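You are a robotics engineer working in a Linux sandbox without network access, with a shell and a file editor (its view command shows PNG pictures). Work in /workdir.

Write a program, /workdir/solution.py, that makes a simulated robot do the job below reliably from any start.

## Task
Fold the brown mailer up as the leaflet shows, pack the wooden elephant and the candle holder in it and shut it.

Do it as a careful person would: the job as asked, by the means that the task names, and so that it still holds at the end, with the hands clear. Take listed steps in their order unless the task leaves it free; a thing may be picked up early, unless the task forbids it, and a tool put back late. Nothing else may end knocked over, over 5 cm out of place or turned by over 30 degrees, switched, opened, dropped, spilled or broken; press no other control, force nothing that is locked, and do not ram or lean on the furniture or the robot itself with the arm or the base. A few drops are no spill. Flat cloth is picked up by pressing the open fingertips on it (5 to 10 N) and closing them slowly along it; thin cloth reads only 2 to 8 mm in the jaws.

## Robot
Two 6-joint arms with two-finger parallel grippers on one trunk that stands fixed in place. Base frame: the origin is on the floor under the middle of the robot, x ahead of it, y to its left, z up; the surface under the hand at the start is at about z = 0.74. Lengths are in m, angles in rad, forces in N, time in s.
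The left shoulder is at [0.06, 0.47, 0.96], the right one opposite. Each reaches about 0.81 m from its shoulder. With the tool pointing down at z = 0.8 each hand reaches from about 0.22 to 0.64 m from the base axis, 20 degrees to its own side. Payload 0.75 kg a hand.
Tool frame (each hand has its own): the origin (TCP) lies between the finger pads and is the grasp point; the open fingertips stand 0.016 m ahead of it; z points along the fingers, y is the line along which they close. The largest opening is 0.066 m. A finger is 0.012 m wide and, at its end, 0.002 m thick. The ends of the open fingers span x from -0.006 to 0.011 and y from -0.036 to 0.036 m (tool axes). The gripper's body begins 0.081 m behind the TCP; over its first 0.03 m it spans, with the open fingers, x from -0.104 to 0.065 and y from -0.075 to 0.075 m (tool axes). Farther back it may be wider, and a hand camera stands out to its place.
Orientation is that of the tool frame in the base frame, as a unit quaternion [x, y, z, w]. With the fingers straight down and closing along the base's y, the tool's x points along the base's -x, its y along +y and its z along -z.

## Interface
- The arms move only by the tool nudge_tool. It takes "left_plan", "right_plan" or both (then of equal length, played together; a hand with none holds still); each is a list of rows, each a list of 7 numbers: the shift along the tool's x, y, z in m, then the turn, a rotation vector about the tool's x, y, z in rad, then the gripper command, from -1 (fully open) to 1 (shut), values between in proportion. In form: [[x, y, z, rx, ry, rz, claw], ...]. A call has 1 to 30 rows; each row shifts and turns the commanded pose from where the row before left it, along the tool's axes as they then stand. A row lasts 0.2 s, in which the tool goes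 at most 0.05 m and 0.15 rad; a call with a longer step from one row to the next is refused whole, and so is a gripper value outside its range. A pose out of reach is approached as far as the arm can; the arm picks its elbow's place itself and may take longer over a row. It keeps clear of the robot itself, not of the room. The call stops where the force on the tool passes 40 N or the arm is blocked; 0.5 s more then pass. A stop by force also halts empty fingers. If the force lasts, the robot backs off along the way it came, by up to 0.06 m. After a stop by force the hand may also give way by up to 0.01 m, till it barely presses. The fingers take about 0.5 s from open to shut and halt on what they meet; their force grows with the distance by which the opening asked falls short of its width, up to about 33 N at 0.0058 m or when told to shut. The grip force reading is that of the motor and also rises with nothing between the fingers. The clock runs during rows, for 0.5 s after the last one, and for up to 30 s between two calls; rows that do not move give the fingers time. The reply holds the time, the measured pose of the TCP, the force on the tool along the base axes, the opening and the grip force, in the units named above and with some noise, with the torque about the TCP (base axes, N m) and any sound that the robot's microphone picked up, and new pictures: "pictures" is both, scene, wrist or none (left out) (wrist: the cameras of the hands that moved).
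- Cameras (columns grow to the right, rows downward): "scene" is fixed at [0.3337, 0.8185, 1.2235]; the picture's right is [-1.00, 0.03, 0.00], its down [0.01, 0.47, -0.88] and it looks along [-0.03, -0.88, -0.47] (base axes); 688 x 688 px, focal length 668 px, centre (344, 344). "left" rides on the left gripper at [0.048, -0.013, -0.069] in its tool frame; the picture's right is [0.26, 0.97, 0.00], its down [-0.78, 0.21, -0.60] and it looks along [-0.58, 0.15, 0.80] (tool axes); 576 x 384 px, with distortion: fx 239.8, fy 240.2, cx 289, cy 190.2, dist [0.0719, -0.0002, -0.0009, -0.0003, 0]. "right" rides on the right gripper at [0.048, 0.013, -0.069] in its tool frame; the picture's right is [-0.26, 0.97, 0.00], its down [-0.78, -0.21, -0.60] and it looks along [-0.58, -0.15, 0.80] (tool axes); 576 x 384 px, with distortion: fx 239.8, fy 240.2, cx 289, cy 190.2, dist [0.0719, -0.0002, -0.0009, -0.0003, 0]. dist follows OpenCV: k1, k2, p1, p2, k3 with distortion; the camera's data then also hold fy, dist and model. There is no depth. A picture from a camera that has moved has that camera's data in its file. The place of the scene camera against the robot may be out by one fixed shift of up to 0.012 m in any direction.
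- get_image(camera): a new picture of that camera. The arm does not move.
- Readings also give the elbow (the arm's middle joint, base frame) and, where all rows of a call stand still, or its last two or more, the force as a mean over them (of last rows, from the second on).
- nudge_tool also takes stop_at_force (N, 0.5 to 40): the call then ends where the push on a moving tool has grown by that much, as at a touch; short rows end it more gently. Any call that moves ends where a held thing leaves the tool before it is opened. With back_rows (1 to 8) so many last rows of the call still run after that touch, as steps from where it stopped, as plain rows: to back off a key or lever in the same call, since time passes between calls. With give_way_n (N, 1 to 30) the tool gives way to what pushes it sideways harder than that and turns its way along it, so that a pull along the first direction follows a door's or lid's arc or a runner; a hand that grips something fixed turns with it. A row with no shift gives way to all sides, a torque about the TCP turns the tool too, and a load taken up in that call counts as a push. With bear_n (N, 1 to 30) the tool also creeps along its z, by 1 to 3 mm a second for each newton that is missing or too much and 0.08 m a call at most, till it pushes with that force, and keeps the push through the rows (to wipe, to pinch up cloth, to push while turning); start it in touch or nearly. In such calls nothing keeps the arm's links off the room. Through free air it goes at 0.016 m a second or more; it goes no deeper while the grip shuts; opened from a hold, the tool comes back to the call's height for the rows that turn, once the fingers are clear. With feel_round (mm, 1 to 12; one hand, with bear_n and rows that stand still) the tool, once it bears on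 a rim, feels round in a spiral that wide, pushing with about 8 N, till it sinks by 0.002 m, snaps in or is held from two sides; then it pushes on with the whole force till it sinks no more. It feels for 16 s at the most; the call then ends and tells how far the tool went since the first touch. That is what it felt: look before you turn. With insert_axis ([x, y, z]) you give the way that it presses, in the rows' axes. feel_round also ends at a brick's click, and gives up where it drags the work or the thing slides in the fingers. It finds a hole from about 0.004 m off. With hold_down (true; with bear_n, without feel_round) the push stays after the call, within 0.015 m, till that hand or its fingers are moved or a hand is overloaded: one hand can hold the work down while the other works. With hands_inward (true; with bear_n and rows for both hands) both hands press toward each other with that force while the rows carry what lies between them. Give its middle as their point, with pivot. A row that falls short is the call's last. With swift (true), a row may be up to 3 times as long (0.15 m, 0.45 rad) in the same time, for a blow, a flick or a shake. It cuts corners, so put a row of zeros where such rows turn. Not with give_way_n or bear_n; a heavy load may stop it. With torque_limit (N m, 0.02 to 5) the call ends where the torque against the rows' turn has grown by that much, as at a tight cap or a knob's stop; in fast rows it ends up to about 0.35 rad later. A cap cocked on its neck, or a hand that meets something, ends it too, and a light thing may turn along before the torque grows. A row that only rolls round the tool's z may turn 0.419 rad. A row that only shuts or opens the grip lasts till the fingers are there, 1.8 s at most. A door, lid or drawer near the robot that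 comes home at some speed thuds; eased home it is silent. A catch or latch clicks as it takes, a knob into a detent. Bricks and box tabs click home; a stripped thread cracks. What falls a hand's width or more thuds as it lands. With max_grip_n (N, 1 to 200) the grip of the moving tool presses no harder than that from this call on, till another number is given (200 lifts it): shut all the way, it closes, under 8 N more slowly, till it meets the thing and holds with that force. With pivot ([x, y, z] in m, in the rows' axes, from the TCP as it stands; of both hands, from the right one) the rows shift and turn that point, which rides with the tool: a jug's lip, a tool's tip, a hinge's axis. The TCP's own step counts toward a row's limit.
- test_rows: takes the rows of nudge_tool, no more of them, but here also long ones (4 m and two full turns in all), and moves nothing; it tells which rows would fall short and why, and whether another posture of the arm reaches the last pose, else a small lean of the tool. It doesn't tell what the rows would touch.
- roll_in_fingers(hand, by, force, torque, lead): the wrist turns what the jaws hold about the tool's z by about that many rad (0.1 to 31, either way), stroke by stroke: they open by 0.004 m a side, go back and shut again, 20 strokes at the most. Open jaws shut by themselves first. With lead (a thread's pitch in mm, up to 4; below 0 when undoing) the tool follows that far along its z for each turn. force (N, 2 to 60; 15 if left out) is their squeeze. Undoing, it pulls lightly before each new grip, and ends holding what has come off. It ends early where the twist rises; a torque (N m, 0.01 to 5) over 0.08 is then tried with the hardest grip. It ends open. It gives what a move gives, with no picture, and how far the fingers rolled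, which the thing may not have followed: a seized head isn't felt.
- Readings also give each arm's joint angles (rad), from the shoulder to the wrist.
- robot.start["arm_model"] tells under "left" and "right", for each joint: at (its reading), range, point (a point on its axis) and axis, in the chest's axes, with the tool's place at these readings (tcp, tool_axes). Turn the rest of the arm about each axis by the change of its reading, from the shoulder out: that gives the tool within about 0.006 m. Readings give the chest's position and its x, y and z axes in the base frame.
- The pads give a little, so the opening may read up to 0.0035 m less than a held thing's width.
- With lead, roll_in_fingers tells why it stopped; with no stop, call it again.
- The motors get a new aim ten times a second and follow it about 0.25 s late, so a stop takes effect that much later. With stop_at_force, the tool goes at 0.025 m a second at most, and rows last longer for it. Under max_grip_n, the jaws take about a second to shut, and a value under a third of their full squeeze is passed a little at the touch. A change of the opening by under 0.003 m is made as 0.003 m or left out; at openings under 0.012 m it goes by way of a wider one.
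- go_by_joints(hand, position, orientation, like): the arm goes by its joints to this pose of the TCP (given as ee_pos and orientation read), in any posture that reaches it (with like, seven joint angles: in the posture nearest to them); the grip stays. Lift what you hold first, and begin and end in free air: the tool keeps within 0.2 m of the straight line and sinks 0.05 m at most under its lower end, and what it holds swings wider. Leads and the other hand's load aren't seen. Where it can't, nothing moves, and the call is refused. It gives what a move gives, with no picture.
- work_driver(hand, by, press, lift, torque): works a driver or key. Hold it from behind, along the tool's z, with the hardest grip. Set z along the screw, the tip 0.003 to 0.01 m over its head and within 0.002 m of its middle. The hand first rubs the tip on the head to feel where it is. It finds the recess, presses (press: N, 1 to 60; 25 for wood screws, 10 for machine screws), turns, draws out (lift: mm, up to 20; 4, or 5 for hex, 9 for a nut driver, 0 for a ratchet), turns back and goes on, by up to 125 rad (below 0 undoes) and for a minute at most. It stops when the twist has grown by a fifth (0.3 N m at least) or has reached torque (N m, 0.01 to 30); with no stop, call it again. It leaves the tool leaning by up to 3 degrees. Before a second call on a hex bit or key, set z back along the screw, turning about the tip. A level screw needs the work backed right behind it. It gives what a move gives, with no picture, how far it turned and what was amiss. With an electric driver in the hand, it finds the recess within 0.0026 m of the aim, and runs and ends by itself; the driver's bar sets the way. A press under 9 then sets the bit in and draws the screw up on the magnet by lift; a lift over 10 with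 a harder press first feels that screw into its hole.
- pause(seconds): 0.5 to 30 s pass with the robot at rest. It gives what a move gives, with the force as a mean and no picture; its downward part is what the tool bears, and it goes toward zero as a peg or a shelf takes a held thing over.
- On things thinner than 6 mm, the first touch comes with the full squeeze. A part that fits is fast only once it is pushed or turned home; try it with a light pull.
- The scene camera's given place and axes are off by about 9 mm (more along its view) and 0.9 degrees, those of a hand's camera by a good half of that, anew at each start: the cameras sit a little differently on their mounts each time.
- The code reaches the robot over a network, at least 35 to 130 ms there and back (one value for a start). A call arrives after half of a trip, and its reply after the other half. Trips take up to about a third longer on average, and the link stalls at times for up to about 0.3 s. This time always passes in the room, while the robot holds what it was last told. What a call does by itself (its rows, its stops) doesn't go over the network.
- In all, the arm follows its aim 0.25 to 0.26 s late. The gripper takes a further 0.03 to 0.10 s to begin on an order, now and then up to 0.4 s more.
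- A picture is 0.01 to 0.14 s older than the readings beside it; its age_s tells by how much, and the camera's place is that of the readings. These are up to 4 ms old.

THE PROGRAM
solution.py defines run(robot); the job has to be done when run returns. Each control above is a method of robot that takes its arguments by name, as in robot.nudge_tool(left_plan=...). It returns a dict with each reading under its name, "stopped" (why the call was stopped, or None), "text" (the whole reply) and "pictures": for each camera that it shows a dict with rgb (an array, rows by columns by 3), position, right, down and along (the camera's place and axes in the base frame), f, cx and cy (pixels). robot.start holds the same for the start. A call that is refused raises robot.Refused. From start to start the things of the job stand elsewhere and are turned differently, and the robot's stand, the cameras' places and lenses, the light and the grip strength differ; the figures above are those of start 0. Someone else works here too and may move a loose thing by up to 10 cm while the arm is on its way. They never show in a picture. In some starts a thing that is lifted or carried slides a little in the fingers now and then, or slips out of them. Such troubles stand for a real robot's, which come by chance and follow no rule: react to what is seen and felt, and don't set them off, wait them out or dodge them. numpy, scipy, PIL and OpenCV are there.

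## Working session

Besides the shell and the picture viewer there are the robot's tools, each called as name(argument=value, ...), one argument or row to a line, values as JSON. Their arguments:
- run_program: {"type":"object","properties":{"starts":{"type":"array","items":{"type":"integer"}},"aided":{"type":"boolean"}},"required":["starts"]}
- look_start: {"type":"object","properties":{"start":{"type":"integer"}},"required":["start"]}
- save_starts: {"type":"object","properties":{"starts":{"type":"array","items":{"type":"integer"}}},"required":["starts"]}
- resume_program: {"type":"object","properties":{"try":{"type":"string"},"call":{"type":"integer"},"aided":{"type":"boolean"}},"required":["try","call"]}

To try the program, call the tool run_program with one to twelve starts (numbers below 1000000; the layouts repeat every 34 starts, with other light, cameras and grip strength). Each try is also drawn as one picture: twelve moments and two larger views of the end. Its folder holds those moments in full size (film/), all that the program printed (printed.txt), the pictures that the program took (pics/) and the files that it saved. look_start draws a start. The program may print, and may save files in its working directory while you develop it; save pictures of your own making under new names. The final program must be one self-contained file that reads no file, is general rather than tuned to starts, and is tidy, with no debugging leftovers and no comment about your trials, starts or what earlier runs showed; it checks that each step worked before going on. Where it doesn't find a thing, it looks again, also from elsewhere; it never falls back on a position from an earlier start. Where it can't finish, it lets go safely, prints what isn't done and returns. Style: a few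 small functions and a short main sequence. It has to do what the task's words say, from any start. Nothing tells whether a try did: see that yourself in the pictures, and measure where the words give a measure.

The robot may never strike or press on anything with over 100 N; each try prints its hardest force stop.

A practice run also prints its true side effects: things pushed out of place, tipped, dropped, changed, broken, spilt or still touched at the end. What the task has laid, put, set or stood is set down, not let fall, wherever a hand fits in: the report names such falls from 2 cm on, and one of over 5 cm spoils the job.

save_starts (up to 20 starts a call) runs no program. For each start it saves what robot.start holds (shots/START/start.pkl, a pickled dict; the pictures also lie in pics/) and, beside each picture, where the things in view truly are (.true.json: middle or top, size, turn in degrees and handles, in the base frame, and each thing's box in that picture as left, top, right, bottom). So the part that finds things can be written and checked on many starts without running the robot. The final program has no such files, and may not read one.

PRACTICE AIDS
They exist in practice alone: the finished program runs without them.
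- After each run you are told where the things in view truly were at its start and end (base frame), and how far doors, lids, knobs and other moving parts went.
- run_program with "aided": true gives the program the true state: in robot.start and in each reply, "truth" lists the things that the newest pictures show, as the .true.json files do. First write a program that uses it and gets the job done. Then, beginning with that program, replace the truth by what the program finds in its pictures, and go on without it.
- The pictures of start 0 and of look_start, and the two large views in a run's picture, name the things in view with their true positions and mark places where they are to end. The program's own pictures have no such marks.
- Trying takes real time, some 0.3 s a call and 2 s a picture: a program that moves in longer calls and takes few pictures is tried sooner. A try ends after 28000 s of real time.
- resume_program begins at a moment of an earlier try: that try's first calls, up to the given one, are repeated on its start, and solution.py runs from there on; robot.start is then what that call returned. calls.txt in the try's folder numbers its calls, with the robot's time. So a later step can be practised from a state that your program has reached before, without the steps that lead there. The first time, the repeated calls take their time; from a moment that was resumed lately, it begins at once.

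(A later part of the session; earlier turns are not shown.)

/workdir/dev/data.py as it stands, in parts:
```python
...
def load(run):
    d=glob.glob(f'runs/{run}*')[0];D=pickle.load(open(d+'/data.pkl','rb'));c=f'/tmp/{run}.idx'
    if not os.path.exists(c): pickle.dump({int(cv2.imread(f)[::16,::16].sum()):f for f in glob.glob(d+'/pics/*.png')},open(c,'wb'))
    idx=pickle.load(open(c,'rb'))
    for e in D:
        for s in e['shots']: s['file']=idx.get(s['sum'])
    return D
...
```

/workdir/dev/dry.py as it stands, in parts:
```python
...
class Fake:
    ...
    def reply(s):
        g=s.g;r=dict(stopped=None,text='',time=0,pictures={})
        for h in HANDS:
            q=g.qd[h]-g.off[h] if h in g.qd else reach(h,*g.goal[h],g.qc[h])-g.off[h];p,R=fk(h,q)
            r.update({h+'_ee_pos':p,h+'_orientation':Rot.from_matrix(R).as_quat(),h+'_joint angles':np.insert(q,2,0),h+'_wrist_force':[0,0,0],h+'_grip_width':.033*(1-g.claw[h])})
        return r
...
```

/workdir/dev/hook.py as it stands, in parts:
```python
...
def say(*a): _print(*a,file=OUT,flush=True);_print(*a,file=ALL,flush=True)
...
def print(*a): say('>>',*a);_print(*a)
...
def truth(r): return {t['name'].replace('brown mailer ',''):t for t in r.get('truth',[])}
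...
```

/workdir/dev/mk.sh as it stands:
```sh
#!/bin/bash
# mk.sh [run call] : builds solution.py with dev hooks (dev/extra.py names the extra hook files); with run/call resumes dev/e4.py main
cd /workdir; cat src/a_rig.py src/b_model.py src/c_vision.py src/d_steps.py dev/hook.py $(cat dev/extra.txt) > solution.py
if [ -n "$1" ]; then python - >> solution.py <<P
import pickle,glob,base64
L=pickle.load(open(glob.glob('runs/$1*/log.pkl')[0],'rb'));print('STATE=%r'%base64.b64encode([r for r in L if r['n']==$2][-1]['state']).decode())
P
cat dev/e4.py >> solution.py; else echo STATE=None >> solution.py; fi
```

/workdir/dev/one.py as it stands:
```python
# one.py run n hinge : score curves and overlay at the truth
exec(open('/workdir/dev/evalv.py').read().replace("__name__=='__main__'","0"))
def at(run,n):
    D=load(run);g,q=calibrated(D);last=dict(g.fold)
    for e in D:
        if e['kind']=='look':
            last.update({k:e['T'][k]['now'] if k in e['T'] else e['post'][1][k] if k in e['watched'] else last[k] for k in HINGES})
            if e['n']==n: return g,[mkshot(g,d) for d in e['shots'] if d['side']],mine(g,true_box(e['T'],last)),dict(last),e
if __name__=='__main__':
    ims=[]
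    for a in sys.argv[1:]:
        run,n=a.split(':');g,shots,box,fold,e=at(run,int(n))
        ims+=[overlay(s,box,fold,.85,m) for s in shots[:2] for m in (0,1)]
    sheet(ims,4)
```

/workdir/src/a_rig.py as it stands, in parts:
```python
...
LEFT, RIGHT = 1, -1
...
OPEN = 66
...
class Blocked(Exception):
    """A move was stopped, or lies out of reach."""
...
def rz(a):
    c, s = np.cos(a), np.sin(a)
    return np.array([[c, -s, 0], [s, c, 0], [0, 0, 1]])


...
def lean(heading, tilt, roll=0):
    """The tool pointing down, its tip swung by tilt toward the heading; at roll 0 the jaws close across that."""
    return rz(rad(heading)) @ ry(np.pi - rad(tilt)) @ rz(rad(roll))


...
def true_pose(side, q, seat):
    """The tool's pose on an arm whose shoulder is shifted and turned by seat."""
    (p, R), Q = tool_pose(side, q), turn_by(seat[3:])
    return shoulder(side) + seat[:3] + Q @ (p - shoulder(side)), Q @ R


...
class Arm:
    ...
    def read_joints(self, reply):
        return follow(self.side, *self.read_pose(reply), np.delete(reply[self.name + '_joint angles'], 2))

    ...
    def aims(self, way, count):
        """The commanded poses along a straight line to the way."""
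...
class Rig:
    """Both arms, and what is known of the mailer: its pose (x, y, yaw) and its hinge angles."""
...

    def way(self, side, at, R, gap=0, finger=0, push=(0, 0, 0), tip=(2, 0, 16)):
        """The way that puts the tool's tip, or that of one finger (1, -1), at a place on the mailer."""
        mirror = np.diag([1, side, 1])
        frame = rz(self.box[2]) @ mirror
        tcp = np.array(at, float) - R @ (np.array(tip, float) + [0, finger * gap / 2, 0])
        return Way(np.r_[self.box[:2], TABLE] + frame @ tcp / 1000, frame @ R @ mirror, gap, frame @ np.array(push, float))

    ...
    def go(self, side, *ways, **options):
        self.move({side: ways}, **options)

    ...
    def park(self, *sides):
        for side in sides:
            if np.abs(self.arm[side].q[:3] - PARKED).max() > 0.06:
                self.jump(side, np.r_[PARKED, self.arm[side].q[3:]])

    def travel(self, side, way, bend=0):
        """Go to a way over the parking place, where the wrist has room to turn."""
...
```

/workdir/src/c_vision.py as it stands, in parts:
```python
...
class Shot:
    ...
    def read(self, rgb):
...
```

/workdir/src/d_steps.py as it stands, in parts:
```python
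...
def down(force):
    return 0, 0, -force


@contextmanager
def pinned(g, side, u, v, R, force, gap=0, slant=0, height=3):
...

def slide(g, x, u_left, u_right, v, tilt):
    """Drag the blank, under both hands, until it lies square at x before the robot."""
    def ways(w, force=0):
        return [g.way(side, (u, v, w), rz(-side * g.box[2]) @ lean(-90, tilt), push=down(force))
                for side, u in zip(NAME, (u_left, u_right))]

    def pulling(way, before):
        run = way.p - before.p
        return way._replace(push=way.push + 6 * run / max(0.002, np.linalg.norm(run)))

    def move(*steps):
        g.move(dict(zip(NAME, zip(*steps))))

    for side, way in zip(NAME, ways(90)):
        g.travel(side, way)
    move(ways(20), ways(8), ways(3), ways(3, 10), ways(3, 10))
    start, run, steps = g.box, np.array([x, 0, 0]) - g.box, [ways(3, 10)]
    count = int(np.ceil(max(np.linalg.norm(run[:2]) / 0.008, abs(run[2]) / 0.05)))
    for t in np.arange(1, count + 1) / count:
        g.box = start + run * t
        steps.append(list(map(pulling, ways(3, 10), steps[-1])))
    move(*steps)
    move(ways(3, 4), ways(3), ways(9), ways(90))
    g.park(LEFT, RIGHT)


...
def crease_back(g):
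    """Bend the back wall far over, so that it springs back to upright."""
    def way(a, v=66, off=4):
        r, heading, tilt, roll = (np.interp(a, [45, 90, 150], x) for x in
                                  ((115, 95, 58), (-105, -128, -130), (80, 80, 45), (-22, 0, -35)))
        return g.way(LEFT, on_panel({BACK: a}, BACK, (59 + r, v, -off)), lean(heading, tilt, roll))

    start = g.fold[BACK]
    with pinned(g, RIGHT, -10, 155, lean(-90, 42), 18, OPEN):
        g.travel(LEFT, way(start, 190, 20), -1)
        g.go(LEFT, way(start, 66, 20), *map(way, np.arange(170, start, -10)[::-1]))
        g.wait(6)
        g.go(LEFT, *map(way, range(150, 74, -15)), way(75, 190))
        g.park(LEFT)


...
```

```bash
cd /workdir && cat > dev/things.py <<'E'
import sys,glob,pickle,numpy as np
for d in sorted(glob.glob(f'/workdir/runs/{sys.argv[1]}*')):
    L=pickle.load(open(d+'/log.pkl','rb'));print(d[-7:],end=': ')
    for name in 'candle holder','wooden elephant':
        last=None;print('|',name[:1],end=' ')
        for r in L:
            for t in r['reply'].get('truth',[]):
                if t['name']==name:
                    p=np.r_[np.array(t['centre'])*1000,t['yaw']]
                    if last is None or np.abs(p-last)[:3].max()>4 and p[2]<760: print(f"#{r['n']}{r['tag'].split(':')[0][:4]}(%.0f %.0f %.0f°%s)"%(p[0],p[1],p[3],' tilt%d'%t['tilt'] if t.get('tilt',0)>3 else ''),end=' ');last=p
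    print()
E
python dev/things.py 071
```

```text
_start0: | c #1surv(346 -295 -88°) #79set_(309 -444 -88°) #573pack(395 -19 51°) #620hold(375 -23 51°) #677fold(374 -28 51°) #724shut(378 -35 50°) #727shut(383 -33 50°) #728shut(377 -33 51°) | w #1surv(362 354 130°) #110set_(304 456 129°) #601pack(394 52 4°) #620hold(375 48 4°) #677fold(374 43 4°) #724shut(379 36 3°) #729shut(374 40 4°) 
_start1: | c #1surv(335 -319 -91°) #79set_(316 -449 -92°) #612pack(315 -450 -94°) #613pack(319 -429 -84°) #643pack(403 -21 53°) #691hold(382 -24 56°) #703fold(382 -19 58°) #735hold(380 -26 56°) #760look(380 -31 56°) #794shut(381 -36 56°) | w #1surv(349 325 -15°) #110set_(308 457 -12°) #668pick(309 462 -12°) #672pack(399 39 179°) #691hold(375 37 -178°) #703fold(373 42 -176°) #735hold(373 35 -177°) #757look(373 30 -177°) #794shut(375 25 -178°) #799shut(369 28 -177°) 
start10: | c #1surv(398 -348 -94°) #79set_(318 -445 -94°) #587pick(287 -517 -22°) #617pack(398 -23 116°) #665hold(379 -22 117°) #677fold(379 -16 119°) #709hold(376 -22 118°) #739fold(377 -31 115°) #768shut(383 -34 116°) | w #1surv(454 290 40°) #110set_(313 458 40°) #646pack(402 35 178°) #665hold(382 37 179°) #677fold(380 44 -179°) #709hold(379 37 -180°) #739fold(382 28 178°) #769shut(388 23 179°) #771shut(382 27 180°) 
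start11: | c #1surv(381 -321 -85°) #79set_(317 -446 -85°) #569pick(288 -492 -78°) #599pack(405 -22 60°) #647hold(381 -23 63°) #659fold(382 -16 65°) #690hold(379 -21 63°) #703fold(380 -26 63°) #721fold(382 -31 61°) #750shut(384 -37 62°) | w #1surv(358 246 -144°) #110set_(312 450 -145°) #628pack(404 44 1°) #647hold(379 43 3°) #659fold(377 50 6°) #691hold(377 43 3°) #721fold(382 35 1°) #750shut(382 30 2°) #754shut(377 34 4°) 
start12: | c #1surv(306 -282 -96°) #82set_(308 -451 -96°) #560pack(396 -25 44°) #610hold(377 -31 44°) #622fold(379 -25 47°) #654hold(375 -33 45°) #684fold(375 -40 43°) #715shut(380 -45 45°) | w #1surv(295 397 111°) #591pack(395 45 3°) #610hold(376 40 4°) #622fold(374 46 6°) #654hold(372 38 5°) #684fold(376 31 2°) #717shut(381 29 5°) #718shut(375 30 5°) 
start13: | c #1surv(349 -239 -123°) #79set_(308 -450 -124°) | w #1surv(381 389 78°) #110set_(306 452 79°) 
start14: | c #1surv(444 -320 -113°) #79set_(310 -450 -114°) | w #1surv(407 196 -47°) #111pick(395 139 -57°) #112pick(407 146 -56°) #143set_(313 450 -56°) 
_start2: | c #1surv(331 -235 -82°) #79set_(308 -450 -81°) #587pick(337 -540 -82°) #620pack(401 -26 56°) #670hold(378 -30 57°) #682fold(379 -25 59°) #714hold(376 -32 57°) #732look(377 -37 56°) #773shut(380 -44 56°) | w #1surv(297 448 67°) #651pack(400 42 2°) #670hold(377 37 2°) #682fold(376 43 5°) #714hold(375 36 2°) #729fold(377 31 2°) #744fold(382 27 -1°) #757look(377 30 1°) #773shut(380 24 1°) #777shut(375 31 2°) 
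start25: | c #1surv(383 -206 -73°) #82set_(312 -448 -72°) | w #1surv(399 365 -127°) #113set_(307 451 -128°) 
_start3: | c #1surv(359 -317 -75°) #79set_(316 -452 -72°) #596pack(400 -25 70°) #643hold(384 -30 71°) #697fold(383 -35 72°) #718fold(386 -41 69°) #751shut(391 -42 69°) #753shut(386 -42 70°) | w #1surv(370 319 -83°) #110set_(318 449 -86°) #621pick(324 449 -87°) #624pack(397 38 179°) #643hold(380 33 179°) #697fold(378 28 -180°) #718fold(384 22 177°) 
_start8: | c #1surv(328 -244 -83°) #79set_(309 -454 -84°) #546pack(398 -27 54°) #625hold(377 -31 56°) #637fold(378 -25 58°) #669hold(377 -35 57°) #699fold(378 -41 55°) #729shut(382 -47 56°) | w #1surv(306 400 175°) #576pack(354 256 56°) #606pack(399 41 0°) #625hold(376 38 1°) #637fold(375 43 3°) #669hold(375 34 2°) #699fold(379 28 0°) #728shut(382 23 1°) #733shut(377 26 2°) 
_start9: | c #1surv(324 -265 -71°) #79set_(316 -449 -71°) #596pack(405 -28 64°) #669hold(379 -28 69°) #681fold(380 -22 71°) #714hold(378 -30 70°) #752fold(380 -36 68°) #781shut(383 -41 69°) | w #1surv(350 362 122°) #110set_(306 448 123°) #623pick(347 447 125°) #650pack(408 38 -1°) #669hold(377 40 3°) #681fold(376 45 5°) #714hold(376 38 4°) #752fold(380 31 1°) 
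```

```bash
cd /workdir && cat > dev/tr.py <<'E'
import sys,glob,pickle,numpy as np
L=pickle.load(open(glob.glob(f'/workdir/runs/{sys.argv[1]}')[0]+'/log.pkl','rb'))
for r in L:
    if int(sys.argv[2])<=r['n']<=int(sys.argv[3]):
        T={t['name'].replace('brown mailer ',''):t for t in r['reply'].get('truth',[])};t=T.get('brown mailer');R=r['reply']
        print(r['n'],r['tag'],t and ((np.array(t['centre'])*1000).round(),t['yaw']+90,t.get('tilt')),[(k,round(T[k]['now'])) for k in('back wall','lid','tuck flap','left lid wing') if k in T],'L',np.round(R['left_ee_pos'],3),'R',np.round(R['right_ee_pos'],3))
E
python dev/tr.py 071_start13 244 256; python dev/tr.py 071_start25 183 193; ls runs/071_start13/film
```

```text
244 look:682 (array([309.,   1., 742.]), 1.0, 0) [('left lid wing', 24)] L [0.323 0.308 1.041] R [ 0.314 -0.301  1.045]
245 pinned:762 (array([309.,   1., 742.]), 1.0, 0) [('back wall', 43), ('lid', 0), ('tuck flap', 0), ('left lid wing', 24)] L [0.322 0.309 1.041] R [ 0.378 -0.159  1.215]
246 pinned:762 (array([309.,   1., 742.]), 1.0, 0) [('back wall', 43), ('lid', 0), ('tuck flap', 0)] L [0.322 0.309 1.041] R [ 0.324 -0.168  0.843]
247 pinned:763 (array([310.,   3., 742.]), 1.0, 0) [('back wall', 43), ('lid', 0)] L [0.322 0.309 1.041] R [ 0.32  -0.173  0.758]
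248 crease_back:914 (array([311.,   3., 742.]), 1.0, 0) [('back wall', 43), ('lid', 0)] L [0.193 0.158 1.189] R [ 0.32  -0.173  0.759]
249 crease_back:914 (array([311.,   3., 742.]), 1.0, 0) [('left lid wing', 24)] L [0.459 0.203 0.804] R [ 0.32  -0.173  0.759]
250 crease_back:914 (array([311.,   3., 742.]), 1.0, 0) [('left lid wing', 24)] L [0.461 0.203 0.804] R [ 0.32  -0.173  0.759]
251 crease_back:915 (array([227., -22., 742.]), 23.0, 0) [('back wall', 57), ('lid', 3), ('tuck flap', -4), ('left lid wing', 24)] L [0.348 0.071 0.8  ] R [ 0.319 -0.173  0.76 ]
252 crease_back:916 (array([227., -22., 742.]), 23.0, 0) [('back wall', 58), ('lid', 4), ('tuck flap', -12), ('left lid wing', 24)] L [0.348 0.071 0.799] R [ 0.319 -0.173  0.759]
253 crease_back:917 (array([228., -23., 742.]), 23.0, 0) [('back wall', 47), ('lid', 1), ('tuck flap', -35), ('left lid wing', 24)] L [0.399 0.204 0.839] R [ 0.32  -0.173  0.759]
254 crease_back:918 (array([228., -23., 742.]), 23.0, 0) [('back wall', 47), ('lid', 1), ('tuck flap', -35)] L [0.174 0.18  1.161] R [ 0.32  -0.173  0.759]
255 pinned:765 (array([229., -23., 742.]), 23.0, 0) [('back wall', 46), ('lid', 1), ('tuck flap', -35), ('left lid wing', 24)] L [0.174 0.18  1.161] R [ 0.324 -0.165  0.864]
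256 pinned:766 (array([229., -23., 742.]), 23.0, 0) [('lid', 1), ('tuck flap', -35), ('left lid wing', 24)] L [0.173 0.18  1.161] R [ 0.379 -0.156  1.208]
183 prise:866 (array([253.,   2., 742.]), 2.0, 0) [('back wall', 0), ('lid', 0), ('tuck flap', 0), ('left lid wing', 0)] L [0.441 0.13  0.831] R [ 0.439 -0.051  0.761]
184 prise:867 (array([253.,   2., 742.]), 2.0, 0) [('back wall', 0), ('lid', 0), ('tuck flap', 0), ('left lid wing', 0)] L [0.44  0.115 0.76 ] R [ 0.439 -0.051  0.761]
185 prise:869 (array([221.,  11., 742.]), -5.0, 0) [('back wall', 0), ('lid', 0), ('tuck flap', 1), ('left lid wing', 15)] L [0.441 0.101 0.795] R [ 0.436 -0.047  0.761]
186 withdraw:848 (array([221.,  11., 742.]), -5.0, 0) [('back wall', 0), ('lid', 0), ('tuck flap', 1), ('left lid wing', 15)] L [0.442 0.101 0.795] R [ 0.436 -0.047  0.761]
187 withdraw:848 (array([222.,  11., 742.]), -5.0, 0) [('back wall', 0), ('lid', 0), ('tuck flap', 1), ('left lid wing', 15)] L [0.44  0.116 0.872] R [ 0.436 -0.047  0.761]
188 withdraw:848 (array([222.,  11., 742.]), -5.0, 0) [('back wall', 0), ('lid', 0), ('tuck flap', 1), ('left lid wing', 15)] L [0.441 0.118 0.912] R [ 0.436 -0.047  0.762]
189 withdraw:850 (array([222.,  11., 742.]), -5.0, 0) [('back wall', 0), ('lid', 0), ('tuck flap', 1), ('left lid wing', 15)] L [0.309 0.301 1.043] R [ 0.436 -0.048  0.762]
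190 withdraw:848 (array([222.,  11., 742.]), -5.0, 0) [('back wall', 0), ('lid', 0), ('tuck flap', 1), ('left lid wing', 15)] L [0.308 0.302 1.043] R [ 0.439 -0.05   0.762]
191 withdraw:848 (array([222.,  11., 742.]), -5.0, 0) [('back wall', 0), ('lid', 0), ('tuck flap', 1), ('left lid wing', 15)] L [0.307 0.302 1.043] R [ 0.438 -0.098  0.821]
192 withdraw:848 (array([222.,  11., 742.]), -5.0, 0) [('back wall', 0), ('lid', 0), ('tuck flap', 1), ('left lid wing', 15)] L [0.307 0.302 1.042] R [ 0.438 -0.099  0.865]
193 withdraw:850 (array([222.,  11., 742.]), -5.0, 0) [('lid', 0), ('left lid wing', 15)] L [0.307 0.302 1.042] R [ 0.347 -0.179  1.117]
00_0s.png
01_25s.png
02_56s.png
03_85s.png
04_109s.png
05_138s.png
06_182s.png
07_225s.png
08_281s.png
09_353s.png
10_489s.png
11_573s.png
```

```bash
cd /workdir && python dev/tr.py 070_start25 178 225 | cut -c1-80 | awk '{print $1,$3,$4,$5,$6,$7}' | uniq -f1 | head -12; cat > dev/e4.py <<'E'
_play=Rig.play
def play(g,aims,**o):
    n=len(next(iter(aims.values())))
    if n<20: return _play(g,aims,**o)
    for i in range(0,n,3):
        _play(g,{s:a[i:i+3] for s,a in aims.items()},**o);T=truth(g.reply);t=T.get('brown mailer');say(i,t and (np.round(t['centre'],3),t['yaw']+90),[round(T[k]['now']) for k in('back wall','lid','tuck flap','left lid wing') if k in T],np.round(g.reply['left_ee_pos'],3),np.round(g.reply['left_wrist_force']),np.round(g.reply['right_wrist_force']))
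Rig.play=play
def main(g): crease_back(g)
E
dev/mk.sh 071_start13 244
```

```text
178 (array([252., 2., 742.]), 2.0, 0)
181 (array([253., 3., 742.]), 2.0, 0)
204 (array([253., 3., 741.]), 2.0, 0)
```

resume_program(
  try="071_start13",
  call=244,
  aided=true,
)

```text
start 13: the program ran to its end; ended at 340 s after 4 calls; force stops 1, the hardest at 40 N; side effects: gift box right inner is still touched; picture: runs/072_start13/film.png
truly, at the start (base frame, m): brown mailer middle [0.288, 0.063, 0.741], turned -56.0 degrees; wooden elephant middle [0.381, 0.389, 0.748], turned 78.0 degrees; brown mailer inside top [0.291, 0.065, 0.743], turned -56.0 degrees; candle holder middle [0.349, -0.239, 0.75], turned -123.0 degrees; brown mailer right front ear middle [0.279, -0.082, 0.741], turned to -0.0 degrees (shut 90.0, open 0.0); brown mailer right outer wall middle [0.357, -0.04, 0.741], turned to -0.0 degrees (shut 90.0, open 0.0); brown mailer right wall top middle [0.375, -0.068, 0.741], turned to 0.0 degrees (shut 90.0, open 0.0); brown mailer front wall middle [0.214, 0.014, 0.741], turned to 0.0 degrees (shut 90.0, open 0.0); brown mailer right inner wall middle [0.394, -0.096, 0.741], turned to 0.0 degrees (shut 90.0, open 0.0); brown mailer left lid wing middle [0.379, 0.249, 0.741], turned to 0.0 degrees (shut 90.0, open 0.0); brown mailer left back ear middle [0.298, 0.209, 0.741], turned to 0.0 degrees (shut 90.0, open 0.0); brown mailer right back ear middle [0.426, 0.015, 0.741], turned to 0.0 degrees (shut 90.0, open 0.0); brown mailer lid middle [0.436, 0.161, 0.741], turned to -0.0 degrees (shut 90.0, open 0.0); brown mailer back wall middle [0.363, 0.113, 0.741], turned to -0.0 degrees (shut 90.0, open 0.0); brown mailer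 left outer wall middle [0.22, 0.167, 0.741], turned to -0.0 degrees (shut 90.0, open 0.0); brown mailer left wall top middle [0.201, 0.195, 0.741], turned to 0.0 degrees (shut 90.0, open 0.0)
truly, at the end (base frame, m): brown mailer middle [0.311, 0.004, 0.742], turned -89.0 degrees; wooden elephant middle [0.305, 0.452, 0.748], turned 78.0 degrees; brown mailer inside top [0.315, 0.004, 0.743], turned -89.0 degrees; brown mailer right wall top middle [0.313, -0.154, 0.742], turned to -0.5 degrees (shut 90.0, open 0.0); brown mailer right inner wall middle [0.313, -0.188, 0.741], turned to 0.5 degrees (shut 90.0, open 0.0); brown mailer right outer wall middle [0.312, -0.12, 0.742], turned to 0.0 degrees (shut 90.0, open 0.0); brown mailer right front ear middle [0.224, -0.114, 0.742], turned to 0.0 degrees (shut 90.0, open 0.0); brown mailer right back ear middle [0.393, -0.112, 0.761], turned to 0.0 degrees (shut 90.0, open 0.0); brown mailer right lid wing middle [0.459, -0.099, 0.822], turned to 0.1 degrees (shut 90.0, open 0.0); brown mailer front wall middle [0.222, 0.003, 0.742], turned to 0.1 degrees (shut 90.0, open 0.0); brown mailer back wall middle [0.393, 0.004, 0.762], turned to 42.7 degrees (shut 90.0, open 0.0); brown mailer lid middle [0.457, 0.005, 0.822], turned to -0.3 degrees (shut 90.0, open 0.0); brown mailer left outer wall middle [0.31, 0.128, 0.742], turned to 0.0 degrees (shut 90.0, open 0.0); brown mailer left front ear middle [0.222, 0.119, 0.742], turned to 0.0 degrees (shut 90.0, open 0.0); brown mailer left back ear middle [0.39, 0.121, 0.761], turned to 0.0 degrees (shut 90.0, open 0.0); brown mailer tuck flap middle [0.519, 0.006, 0.879], turned to 0.1 degrees (shut 90.0, open 0.0)
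truly, parts that move: brown mailer right front ear turns from 90 (shut) to 0 (open) degrees: -0 at the start, -0 to -0 on the way, 0 at the end; brown mailer right outer wall turns from 90 (shut) to 0 (open) degrees: -0 at the start, -0 to -0 on the way, 0 at the end; brown mailer right wall top turns from 90 (shut) to 0 (open) degrees: 0 at the start, -0.5 to 0.2 on the way, -0.5 at the end; brown mailer front wall turns from 90 (shut) to 0 (open) degrees: 0 at the start, 0 to 0.1 on the way, 0.1 at the end; brown mailer right inner wall turns from 90 (shut) to 0 (open) degrees: 0 at the start, 0 to 0.5 on the way, 0.5 at the end; brown mailer left lid wing turns from 90 (shut) to 0 (open) degrees: 0 at the start, 0 to 53.1 on the way, 23.5 at the end; brown mailer left back ear turns from 90 (shut) to 0 (open) degrees: 0 at the start, 0 to 0 on the way, 0 at the end; brown mailer right back ear turns from 90 (shut) to 0 (open) degrees: 0 at the start, 0 to 0 on the way, 0 at the end
```

```bash
cd /workdir; d=$(ls -d runs/* | tail -1); echo $d; grep -v '^#' $d/out.txt | sed 's/array//' | cut -c1-150
```

```text
runs/072_start13
Blocked('stopped (right hand): the force on the tool passed its limit at 40 N (the readings are from after the stop); the commanded pose is now the me
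real time 547 sim [339.6]
```

```bash
cd /workdir && python - <<'E'
def rep(a,b,n=1):
    global s
    assert s.count(a)>=1,a
    s=s.replace(a,b)
p='src/a_rig.py';s=open(p).read()
rep('''    def way(self, side, at, R, gap=0''','''    def lag(self, side):
        """How far (mm) the tool has stayed from its aim, along u, v and w."""
        arm = self.arm[side]
        miss = true_pose(side, arm.read_joints(self.reply) + arm.offset, arm.seat)[0] - arm.way.p
        return 1000 * miss @ rz(self.box[2]) * [1, side, 1]

    def way(self, side, at, R, gap=0''')
open(p,'w').write(s)
p='src/d_steps.py';s=open(p).read()
a=s.index("@contextmanager");b=s.index("def slide(")
s=s[:a]+'''def bear_down(g, sides, way, force):
    """Bring hands down along way(side, w, force), feel at what height the card stops them, and press on it there."""
    g.move({side: [way(side, w) for w in (50, 20, 10, 5, 2)] + [way(side, 0, 2), way(side, 0, 5)] for side in sides}, hold=3)
    met = {side: g.lag(side)[2] for side in sides}
    if max(met.values()) > 12:
        raise Blocked('something is in the way of the fingers')
    g.move({side: [way(side, met[side], force * t) for t in (0.5, 0.7, 0.85, 1)] for side in sides})
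    return met


@contextmanager
def pinned(g, side, u, v, R, force, gap=0, slant=0, height=3):
    """Keep the card pressed to the table with the finger tips, which come in at a slant if need be."""
    def way(_, w, force=0):
        return g.way(side, (u, v + slant * max(0, w - 8) / 77, height + w), R, gap, push=down(force))

    g.travel(side, way(side, 85))
    met = bear_down(g, [side], way, force)[side]
    yield
    g.go(side, *[way(side, w) for w in (met, met + 8, 30, 85)])
    g.park(side)


'''+s[b:]
rep("pinned(g, RIGHT, -10, 155, lean(-90, 42), 18, OPEN)","pinned(g, RIGHT, -10, 155, lean(-90, 42), 22, OPEN)")
open(p,'w').write(s)
E
dev/mk.sh 071_start13 244
```

```text
(no output)
```

resume_program(
  try="071_start13",
  call=244,
  aided=true,
)

```text
start 13: the program ran to its end; ended at 380 s after 29 calls; force stops 0; side effects: none; picture: runs/073_start13/film.png
truly, at the start (base frame, m): brown mailer middle [0.288, 0.063, 0.741], turned -56.0 degrees; wooden elephant middle [0.381, 0.389, 0.748], turned 78.0 degrees; brown mailer inside top [0.291, 0.065, 0.743], turned -56.0 degrees; candle holder middle [0.349, -0.239, 0.75], turned -123.0 degrees; brown mailer right front ear middle [0.279, -0.082, 0.741], turned to -0.0 degrees (shut 90.0, open 0.0); brown mailer right outer wall middle [0.357, -0.04, 0.741], turned to -0.0 degrees (shut 90.0, open 0.0); brown mailer right wall top middle [0.375, -0.068, 0.741], turned to 0.0 degrees (shut 90.0, open 0.0); brown mailer front wall middle [0.214, 0.014, 0.741], turned to 0.0 degrees (shut 90.0, open 0.0); brown mailer right inner wall middle [0.394, -0.096, 0.741], turned to 0.0 degrees (shut 90.0, open 0.0); brown mailer left lid wing middle [0.379, 0.249, 0.741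], turned to 0.0 degrees (shut 90.0, open 0.0); brown mailer left back ear middle [0.298, 0.209, 0.741], turned to 0.0 degrees (shut 90.0, open 0.0); brown mailer right back ear middle [0.426, 0.015, 0.741], turned to 0.0 degrees (shut 90.0, open 0.0); brown mailer lid middle [0.436, 0.161, 0.741], turned to -0.0 degrees (shut 90.0, open 0.0); brown mailer back wall middle [0.363, 0.113, 0.741], turned to -0.0 degrees (shut 90.0, open 0.0); brown mailer left outer wall middle [0.22, 0.167, 0.741], turned to -0.0 degrees (shut 90.0, open 0.0); brown mailer left wall top middle [0.201, 0.195, 0.741], turned to 0.0 degrees (shut 90.0, open 0.0)
truly, at the end (base frame, m): brown mailer middle [0.308, 0.001, 0.742], turned -88.0 degrees; wooden elephant middle [0.305, 0.452, 0.748], turned 78.0 degrees; brown mailer inside top [0.312, 0.001, 0.743], turned -88.0 degrees; candle holder middle [0.308, -0.45, 0.75], turned -124.0 degrees; brown mailer tuck flap middle [0.369, 0.002, 0.944], turned to 0.1 degrees (shut 90.0, open 0.0); brown mailer right lid wing middle [0.372, -0.102, 0.861], turned to 0.1 degrees (shut 90.0, open 0.0); brown mailer left lid wing middle [0.357, 0.105, 0.861], turned to 23.7 degrees (shut 90.0, open 0.0); brown mailer lid middle [0.369, 0.002, 0.86], turned to 1.5 degrees (shut 90.0, open 0.0); brown mailer right back ear middle [0.379, -0.112, 0.77], turned to -18.4 degrees (shut 90.0, open 0.0); brown mailer left front ear middle [0.217, 0.114, 0.742], turned to 0.0 degrees (shut 90.0, open 0.0); brown mailer left inner wall middle [0.303, 0.192, 0.742], turned to -0.0 degrees (shut 90.0, open 0.0); brown mailer left wall top middle [0.304, 0.158, 0.742], turned to 0.2 degrees (shut 90.0, open 0.0)
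truly, parts that move: brown mailer right front ear turns from 90 (shut) to 0 (open) degrees: -0 at the start, -0 to 0.5 on the way, 0.5 at the end; brown mailer right outer wall turns from 90 (shut) to 0 (open) degrees: -0 at the start, -0 to 0.7 on the way, 0 at the end; brown mailer right wall top turns from 90 (shut) to 0 (open) degrees: 0 at the start, -0.3 to 0.4 on the way, -0.2 at the end; brown mailer front wall turns from 90 (shut) to 0 (open) degrees: 0 at the start, 0 to 0.1 on the way, 0.1 at the end; brown mailer right inner wall turns from 90 (shut) to 0 (open) degrees: 0 at the start, 0 to 0.5 on the way, 0.3 at the end; brown mailer left lid wing turns from 90 (shut) to 0 (open) degrees: 0 at the start, 0 to 23.8 on the way, 23.7 at the end; brown mailer left back ear turns from 90 (shut) to 0 (open) degrees: 0 at the start, -42.1 to 0 on the way, -18.4 at the end; brown mailer right back ear turns from 90 (shut) to 0 (open) degrees: 0 at the start, -42.1 to 0 on the way, -18.4 at the end
```

```bash
cd /workdir; d=$(ls -d runs/* | tail -1); echo $d; grep bear_down $d/all.txt; grep -v '^#' $d/out.txt | sed 's/array//' | cut -c1-150
```

```text
runs/073_start13
#247 bear_down:764 |r e[1 1 6] F[-6 -8 18] w66  || 
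#248 bear_down:768 |r e[0 0 0] F[4 8 9] w66  || 
0 (([0.31 , 0.001, 0.742]), 1.0) [43, 0, 0, 24] [0.461 0.129 0.803] [-9.  4.  5.] [ 2.  7. 11.]
3 (([0.31 , 0.001, 0.745]), 1.0) [52, 0, 0, 24] [0.44  0.078 0.823] [10. -5. -6.] [ 1.  6. 12.]
6 (([0.31 , 0.001, 0.742]), 1.0) [65, 1, 0, 24] [0.417 0.08  0.834] [-0.  1. -4.] [-0.  7. 12.]
9 (([0.309, 0.001, 0.742]), 1.0) [78, 2, 0, 24] [0.392 0.08  0.84 ] [-8.  5.  4.] [ 1.  5. 13.]
12 (([0.309, 0.001, 0.742]), 1.0) [90, 2, 0, 24] [0.369 0.079 0.833] [12. -5. -6.] [ 1.  6. 13.]
15 (([0.309, 0.001, 0.742]), 1.0) [104, 3, 24] [0.35  0.079 0.825] [12. -5.  0.] [ 1.  5. 12.]
18 (([0.309, 0.001, 0.742]), 1.0) [118, 3, 24] [0.336 0.078 0.812] [11. -5. -4.] [ 0.  6. 12.]
21 (([0.309, 0.001, 0.742]), 1.0) [134, 2, 24] [0.328 0.076 0.797] [ 9. -5. -3.] [-0.  6. 13.]
24 (([0.309, 0.001, 0.741]), 1.0) [140, 2, 24] [0.328 0.073 0.788] [ 9. -1. 17.] [ 1.  7. 11.]
27 (([0.309, 0.001, 0.741]), 1.0) [143, 2, 24] [0.329 0.071 0.784] [ 8.  0. 20.] [ 0.  6. 12.]
0 (([0.308, 0.001, 0.742]), 1.0) [138, 2, 24] [0.327 0.078 0.791] [-6.  4.  4.] [-0.  5. 13.]
3 (([0.308, 0.001, 0.742]), 2.0) [123, 2, 24] [0.333 0.078 0.806] [-7.  5.  4.] [-0.  5. 13.]
6 (([0.308, 0.001, 0.742]), 2.0) [107, 2, 24] [0.347 0.08  0.819] [-9.  4.  4.] [-1.  5. 12.]
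9 (([0.308, 0.001, 0.742]), 2.0) [92, 2, 0, 24] [0.366 0.08  0.829] [-10.   5.   4.] [-0.  6. 12.]
12 (([0.308, 0.001, 0.742]), 2.0) [88, 2, 0, 24] [0.39  0.079 0.838] [10. -5. -6.] [-0.  6. 12.]
15 (([0.308, 0.001, 0.742]), 2.0) [88, 2, 24] [0.399 0.128 0.838] [ 9. -5. -7.] [-0.  5. 12.]
18 (([0.308, 0.001, 0.742]), 2.0) [88, 24] [0.398 0.202 0.84 ] [ 9. -2. -7.] [-0.  6. 13.]
21 (([0.308, 0.001, 0.742]), 2.0) [88, 24] [0.397 0.202 0.841] [ 8. -2. -6.] [-0.  6. 12.]
real time 96 sim [380.0]
```

```bash
cd /workdir && for n in 8 9; do echo == $n; grep -E 'roll_side' runs/071_start$n/all.txt | grep -v -E '^#[0-9]+ \S+  \|\| $' | head -12 | cut -c1-170; done; for n in 0 1 2 3 10 11 12; do grep -E 'roll_side.*click' runs/071_start$n/all.txt | sed -E 's/.*roll_side:([0-9]+).*heard: ([^|]*).*/\1 \2/' | tr '\n' ';'; echo; done; sed -n '1026,1040p' <(cat src_070/a_rig.py src_070/b_model.py src_070/c_vision.py src_070/d_steps.py) >/dev/null
```

```text
== 8
#430 roll_side:1025 |l e[-3  1  0] F[-6  3  4] w62  || 
#431 roll_side:1026 |l e[-5 -4  4] F[-5  7  3] w40  || lfe=89 lbe=91 lo=88 lt=83 li=67
#432 roll_side:1026 |l e[-2 -2  0] F[-6  7  4] w34  || li=73
#433 roll_side:1028 |l e[-2  3 -1] F[  2 -14  -4] w16  || lt=69 li=109
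#434 roll_side:1030 |l e[-1  0  0] F[ 1 -3  0] w8  || 
#435 roll_side:1031 |l e[-1  0  0] F[ 3 -9  0] w9  || 
#436 roll_side:1032 |l e[-1  0  2] F[-3  2 14] w9  || 
#437 roll_side:1033 |l e[-1  3 -2] F[ 1 -2 -6] w23  || 
#438 roll_side:1034 |l e[-2  0 -1] F[-7  4  4] w0  || 
#439 roll_side:1035 |l e[-3  1 -1] F[-4  2 20] w0 heard: click, click || lt=80 li=99
#440 roll_side:1036 |l e[0 0 1] F[ 8 -4 -7] w0  || F=86
#497 roll_side:1025 |r e[-3  0 -2] F[-6 -4  5] w59  || 
== 9
#479 roll_side:1025 |l e[-1  2  0] F[-7  3  5] w60  || 
#480 roll_side:1026 |l e[-4 -3  4] F[-5  8  4] w41  || lfe=90 lbe=93 lo=90 lt=99 li=49
#481 roll_side:1026 |l e[-1 -1  0] F[-6  8  3] w37  || li=56
#482 roll_side:1028 |l e[0 1 0] F[0 0 0] w14 stopped in row 4 (left hand): the held thing left the tool; the commanded pose is now the measured one || lbe=90 lt=70 li=108
#483 roll_side:1028 |l e[2 3 0] F[  2 -13  -2] w18 |r e[ 5  1 10] F[-4 -6 22] w2  || 
#484 roll_side:1030 |l e[1 1 0] F[ 4 -5  1] w8  || 
#485 roll_side:1031 |l e[1 1 0] F[ 4 -6  1] w9  || 
#486 roll_side:1032 |l e[1 1 0] F[-8 10 18] w9 heard: click, click || lt=80 li=100
#487 roll_side:1033 |l e[ 1  3 -4] F[ 7 -8 -6] w23  || 
#488 roll_side:1034 |l e[-2  2 -3] F[-9  4  5] w0  || 
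#489 roll_side:1035 |l e[-4  2 -2] F[-10   7  24] w0  || lt=88 li=92
#490 roll_side:1036 |l e[-3  3 -5] F[ 8 -6 -6] w0  || 
1032 click, click ;1032 click, click ;
1032 click, click ;1032 click, click ;
1032 click, click ;1032 click, click ;
1032 click, click ;1032 click, click ;
1032 click, click ;1032 click, click ;
1032 click, click ;1032 click, click ;
1032 click, click ;1032 click, click ;
```

```bash
cd /workdir && python dev/one.py 071_start2:471 071_start9:747 071_start12:738
```

```text
Traceback (most recent call last):
  File "/workdir/dev/one.py", line 12, in <module>
    run,n=a.split(':');g,shots,box,fold,e=at(run,int(n))
                       ^^^^^^^^^^^^^^^^^^
TypeError: cannot unpack non-iterable NoneType object
```

View /workdir/pics/a.png

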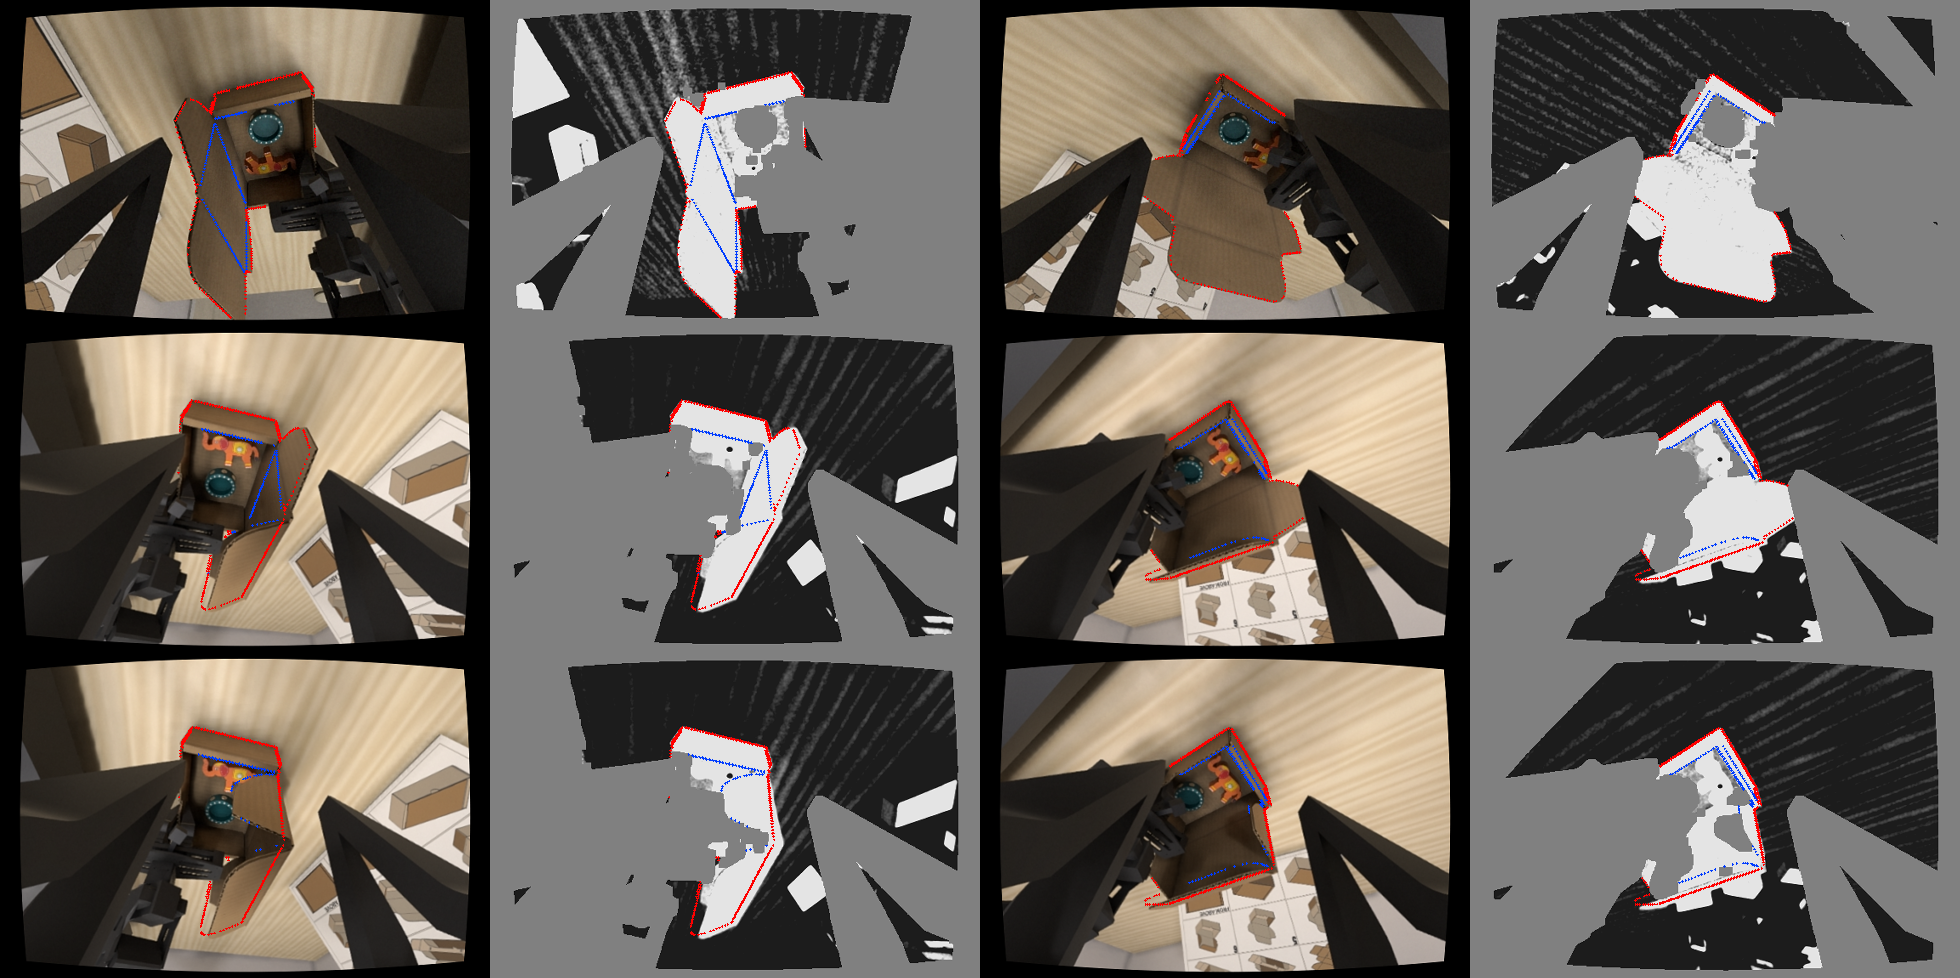

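```bash
cd /workdir && sed -i "s|d=glob.glob(f'runs/{run}\*')\[0\]|d=sorted(glob.glob(f'runs/{run}*'))[0]|" dev/data.py && sed -i "s|glob.glob('runs/\$1\*/log.pkl')\[0\]|sorted(glob.glob('runs/\$1*'))[0]+'/log.pkl'|" dev/mk.sh && rm -f /tmp/071*.idx && python dev/one.py 071_start2:471 071_start9:747 071_start12:738
```

```text
(no output)
```

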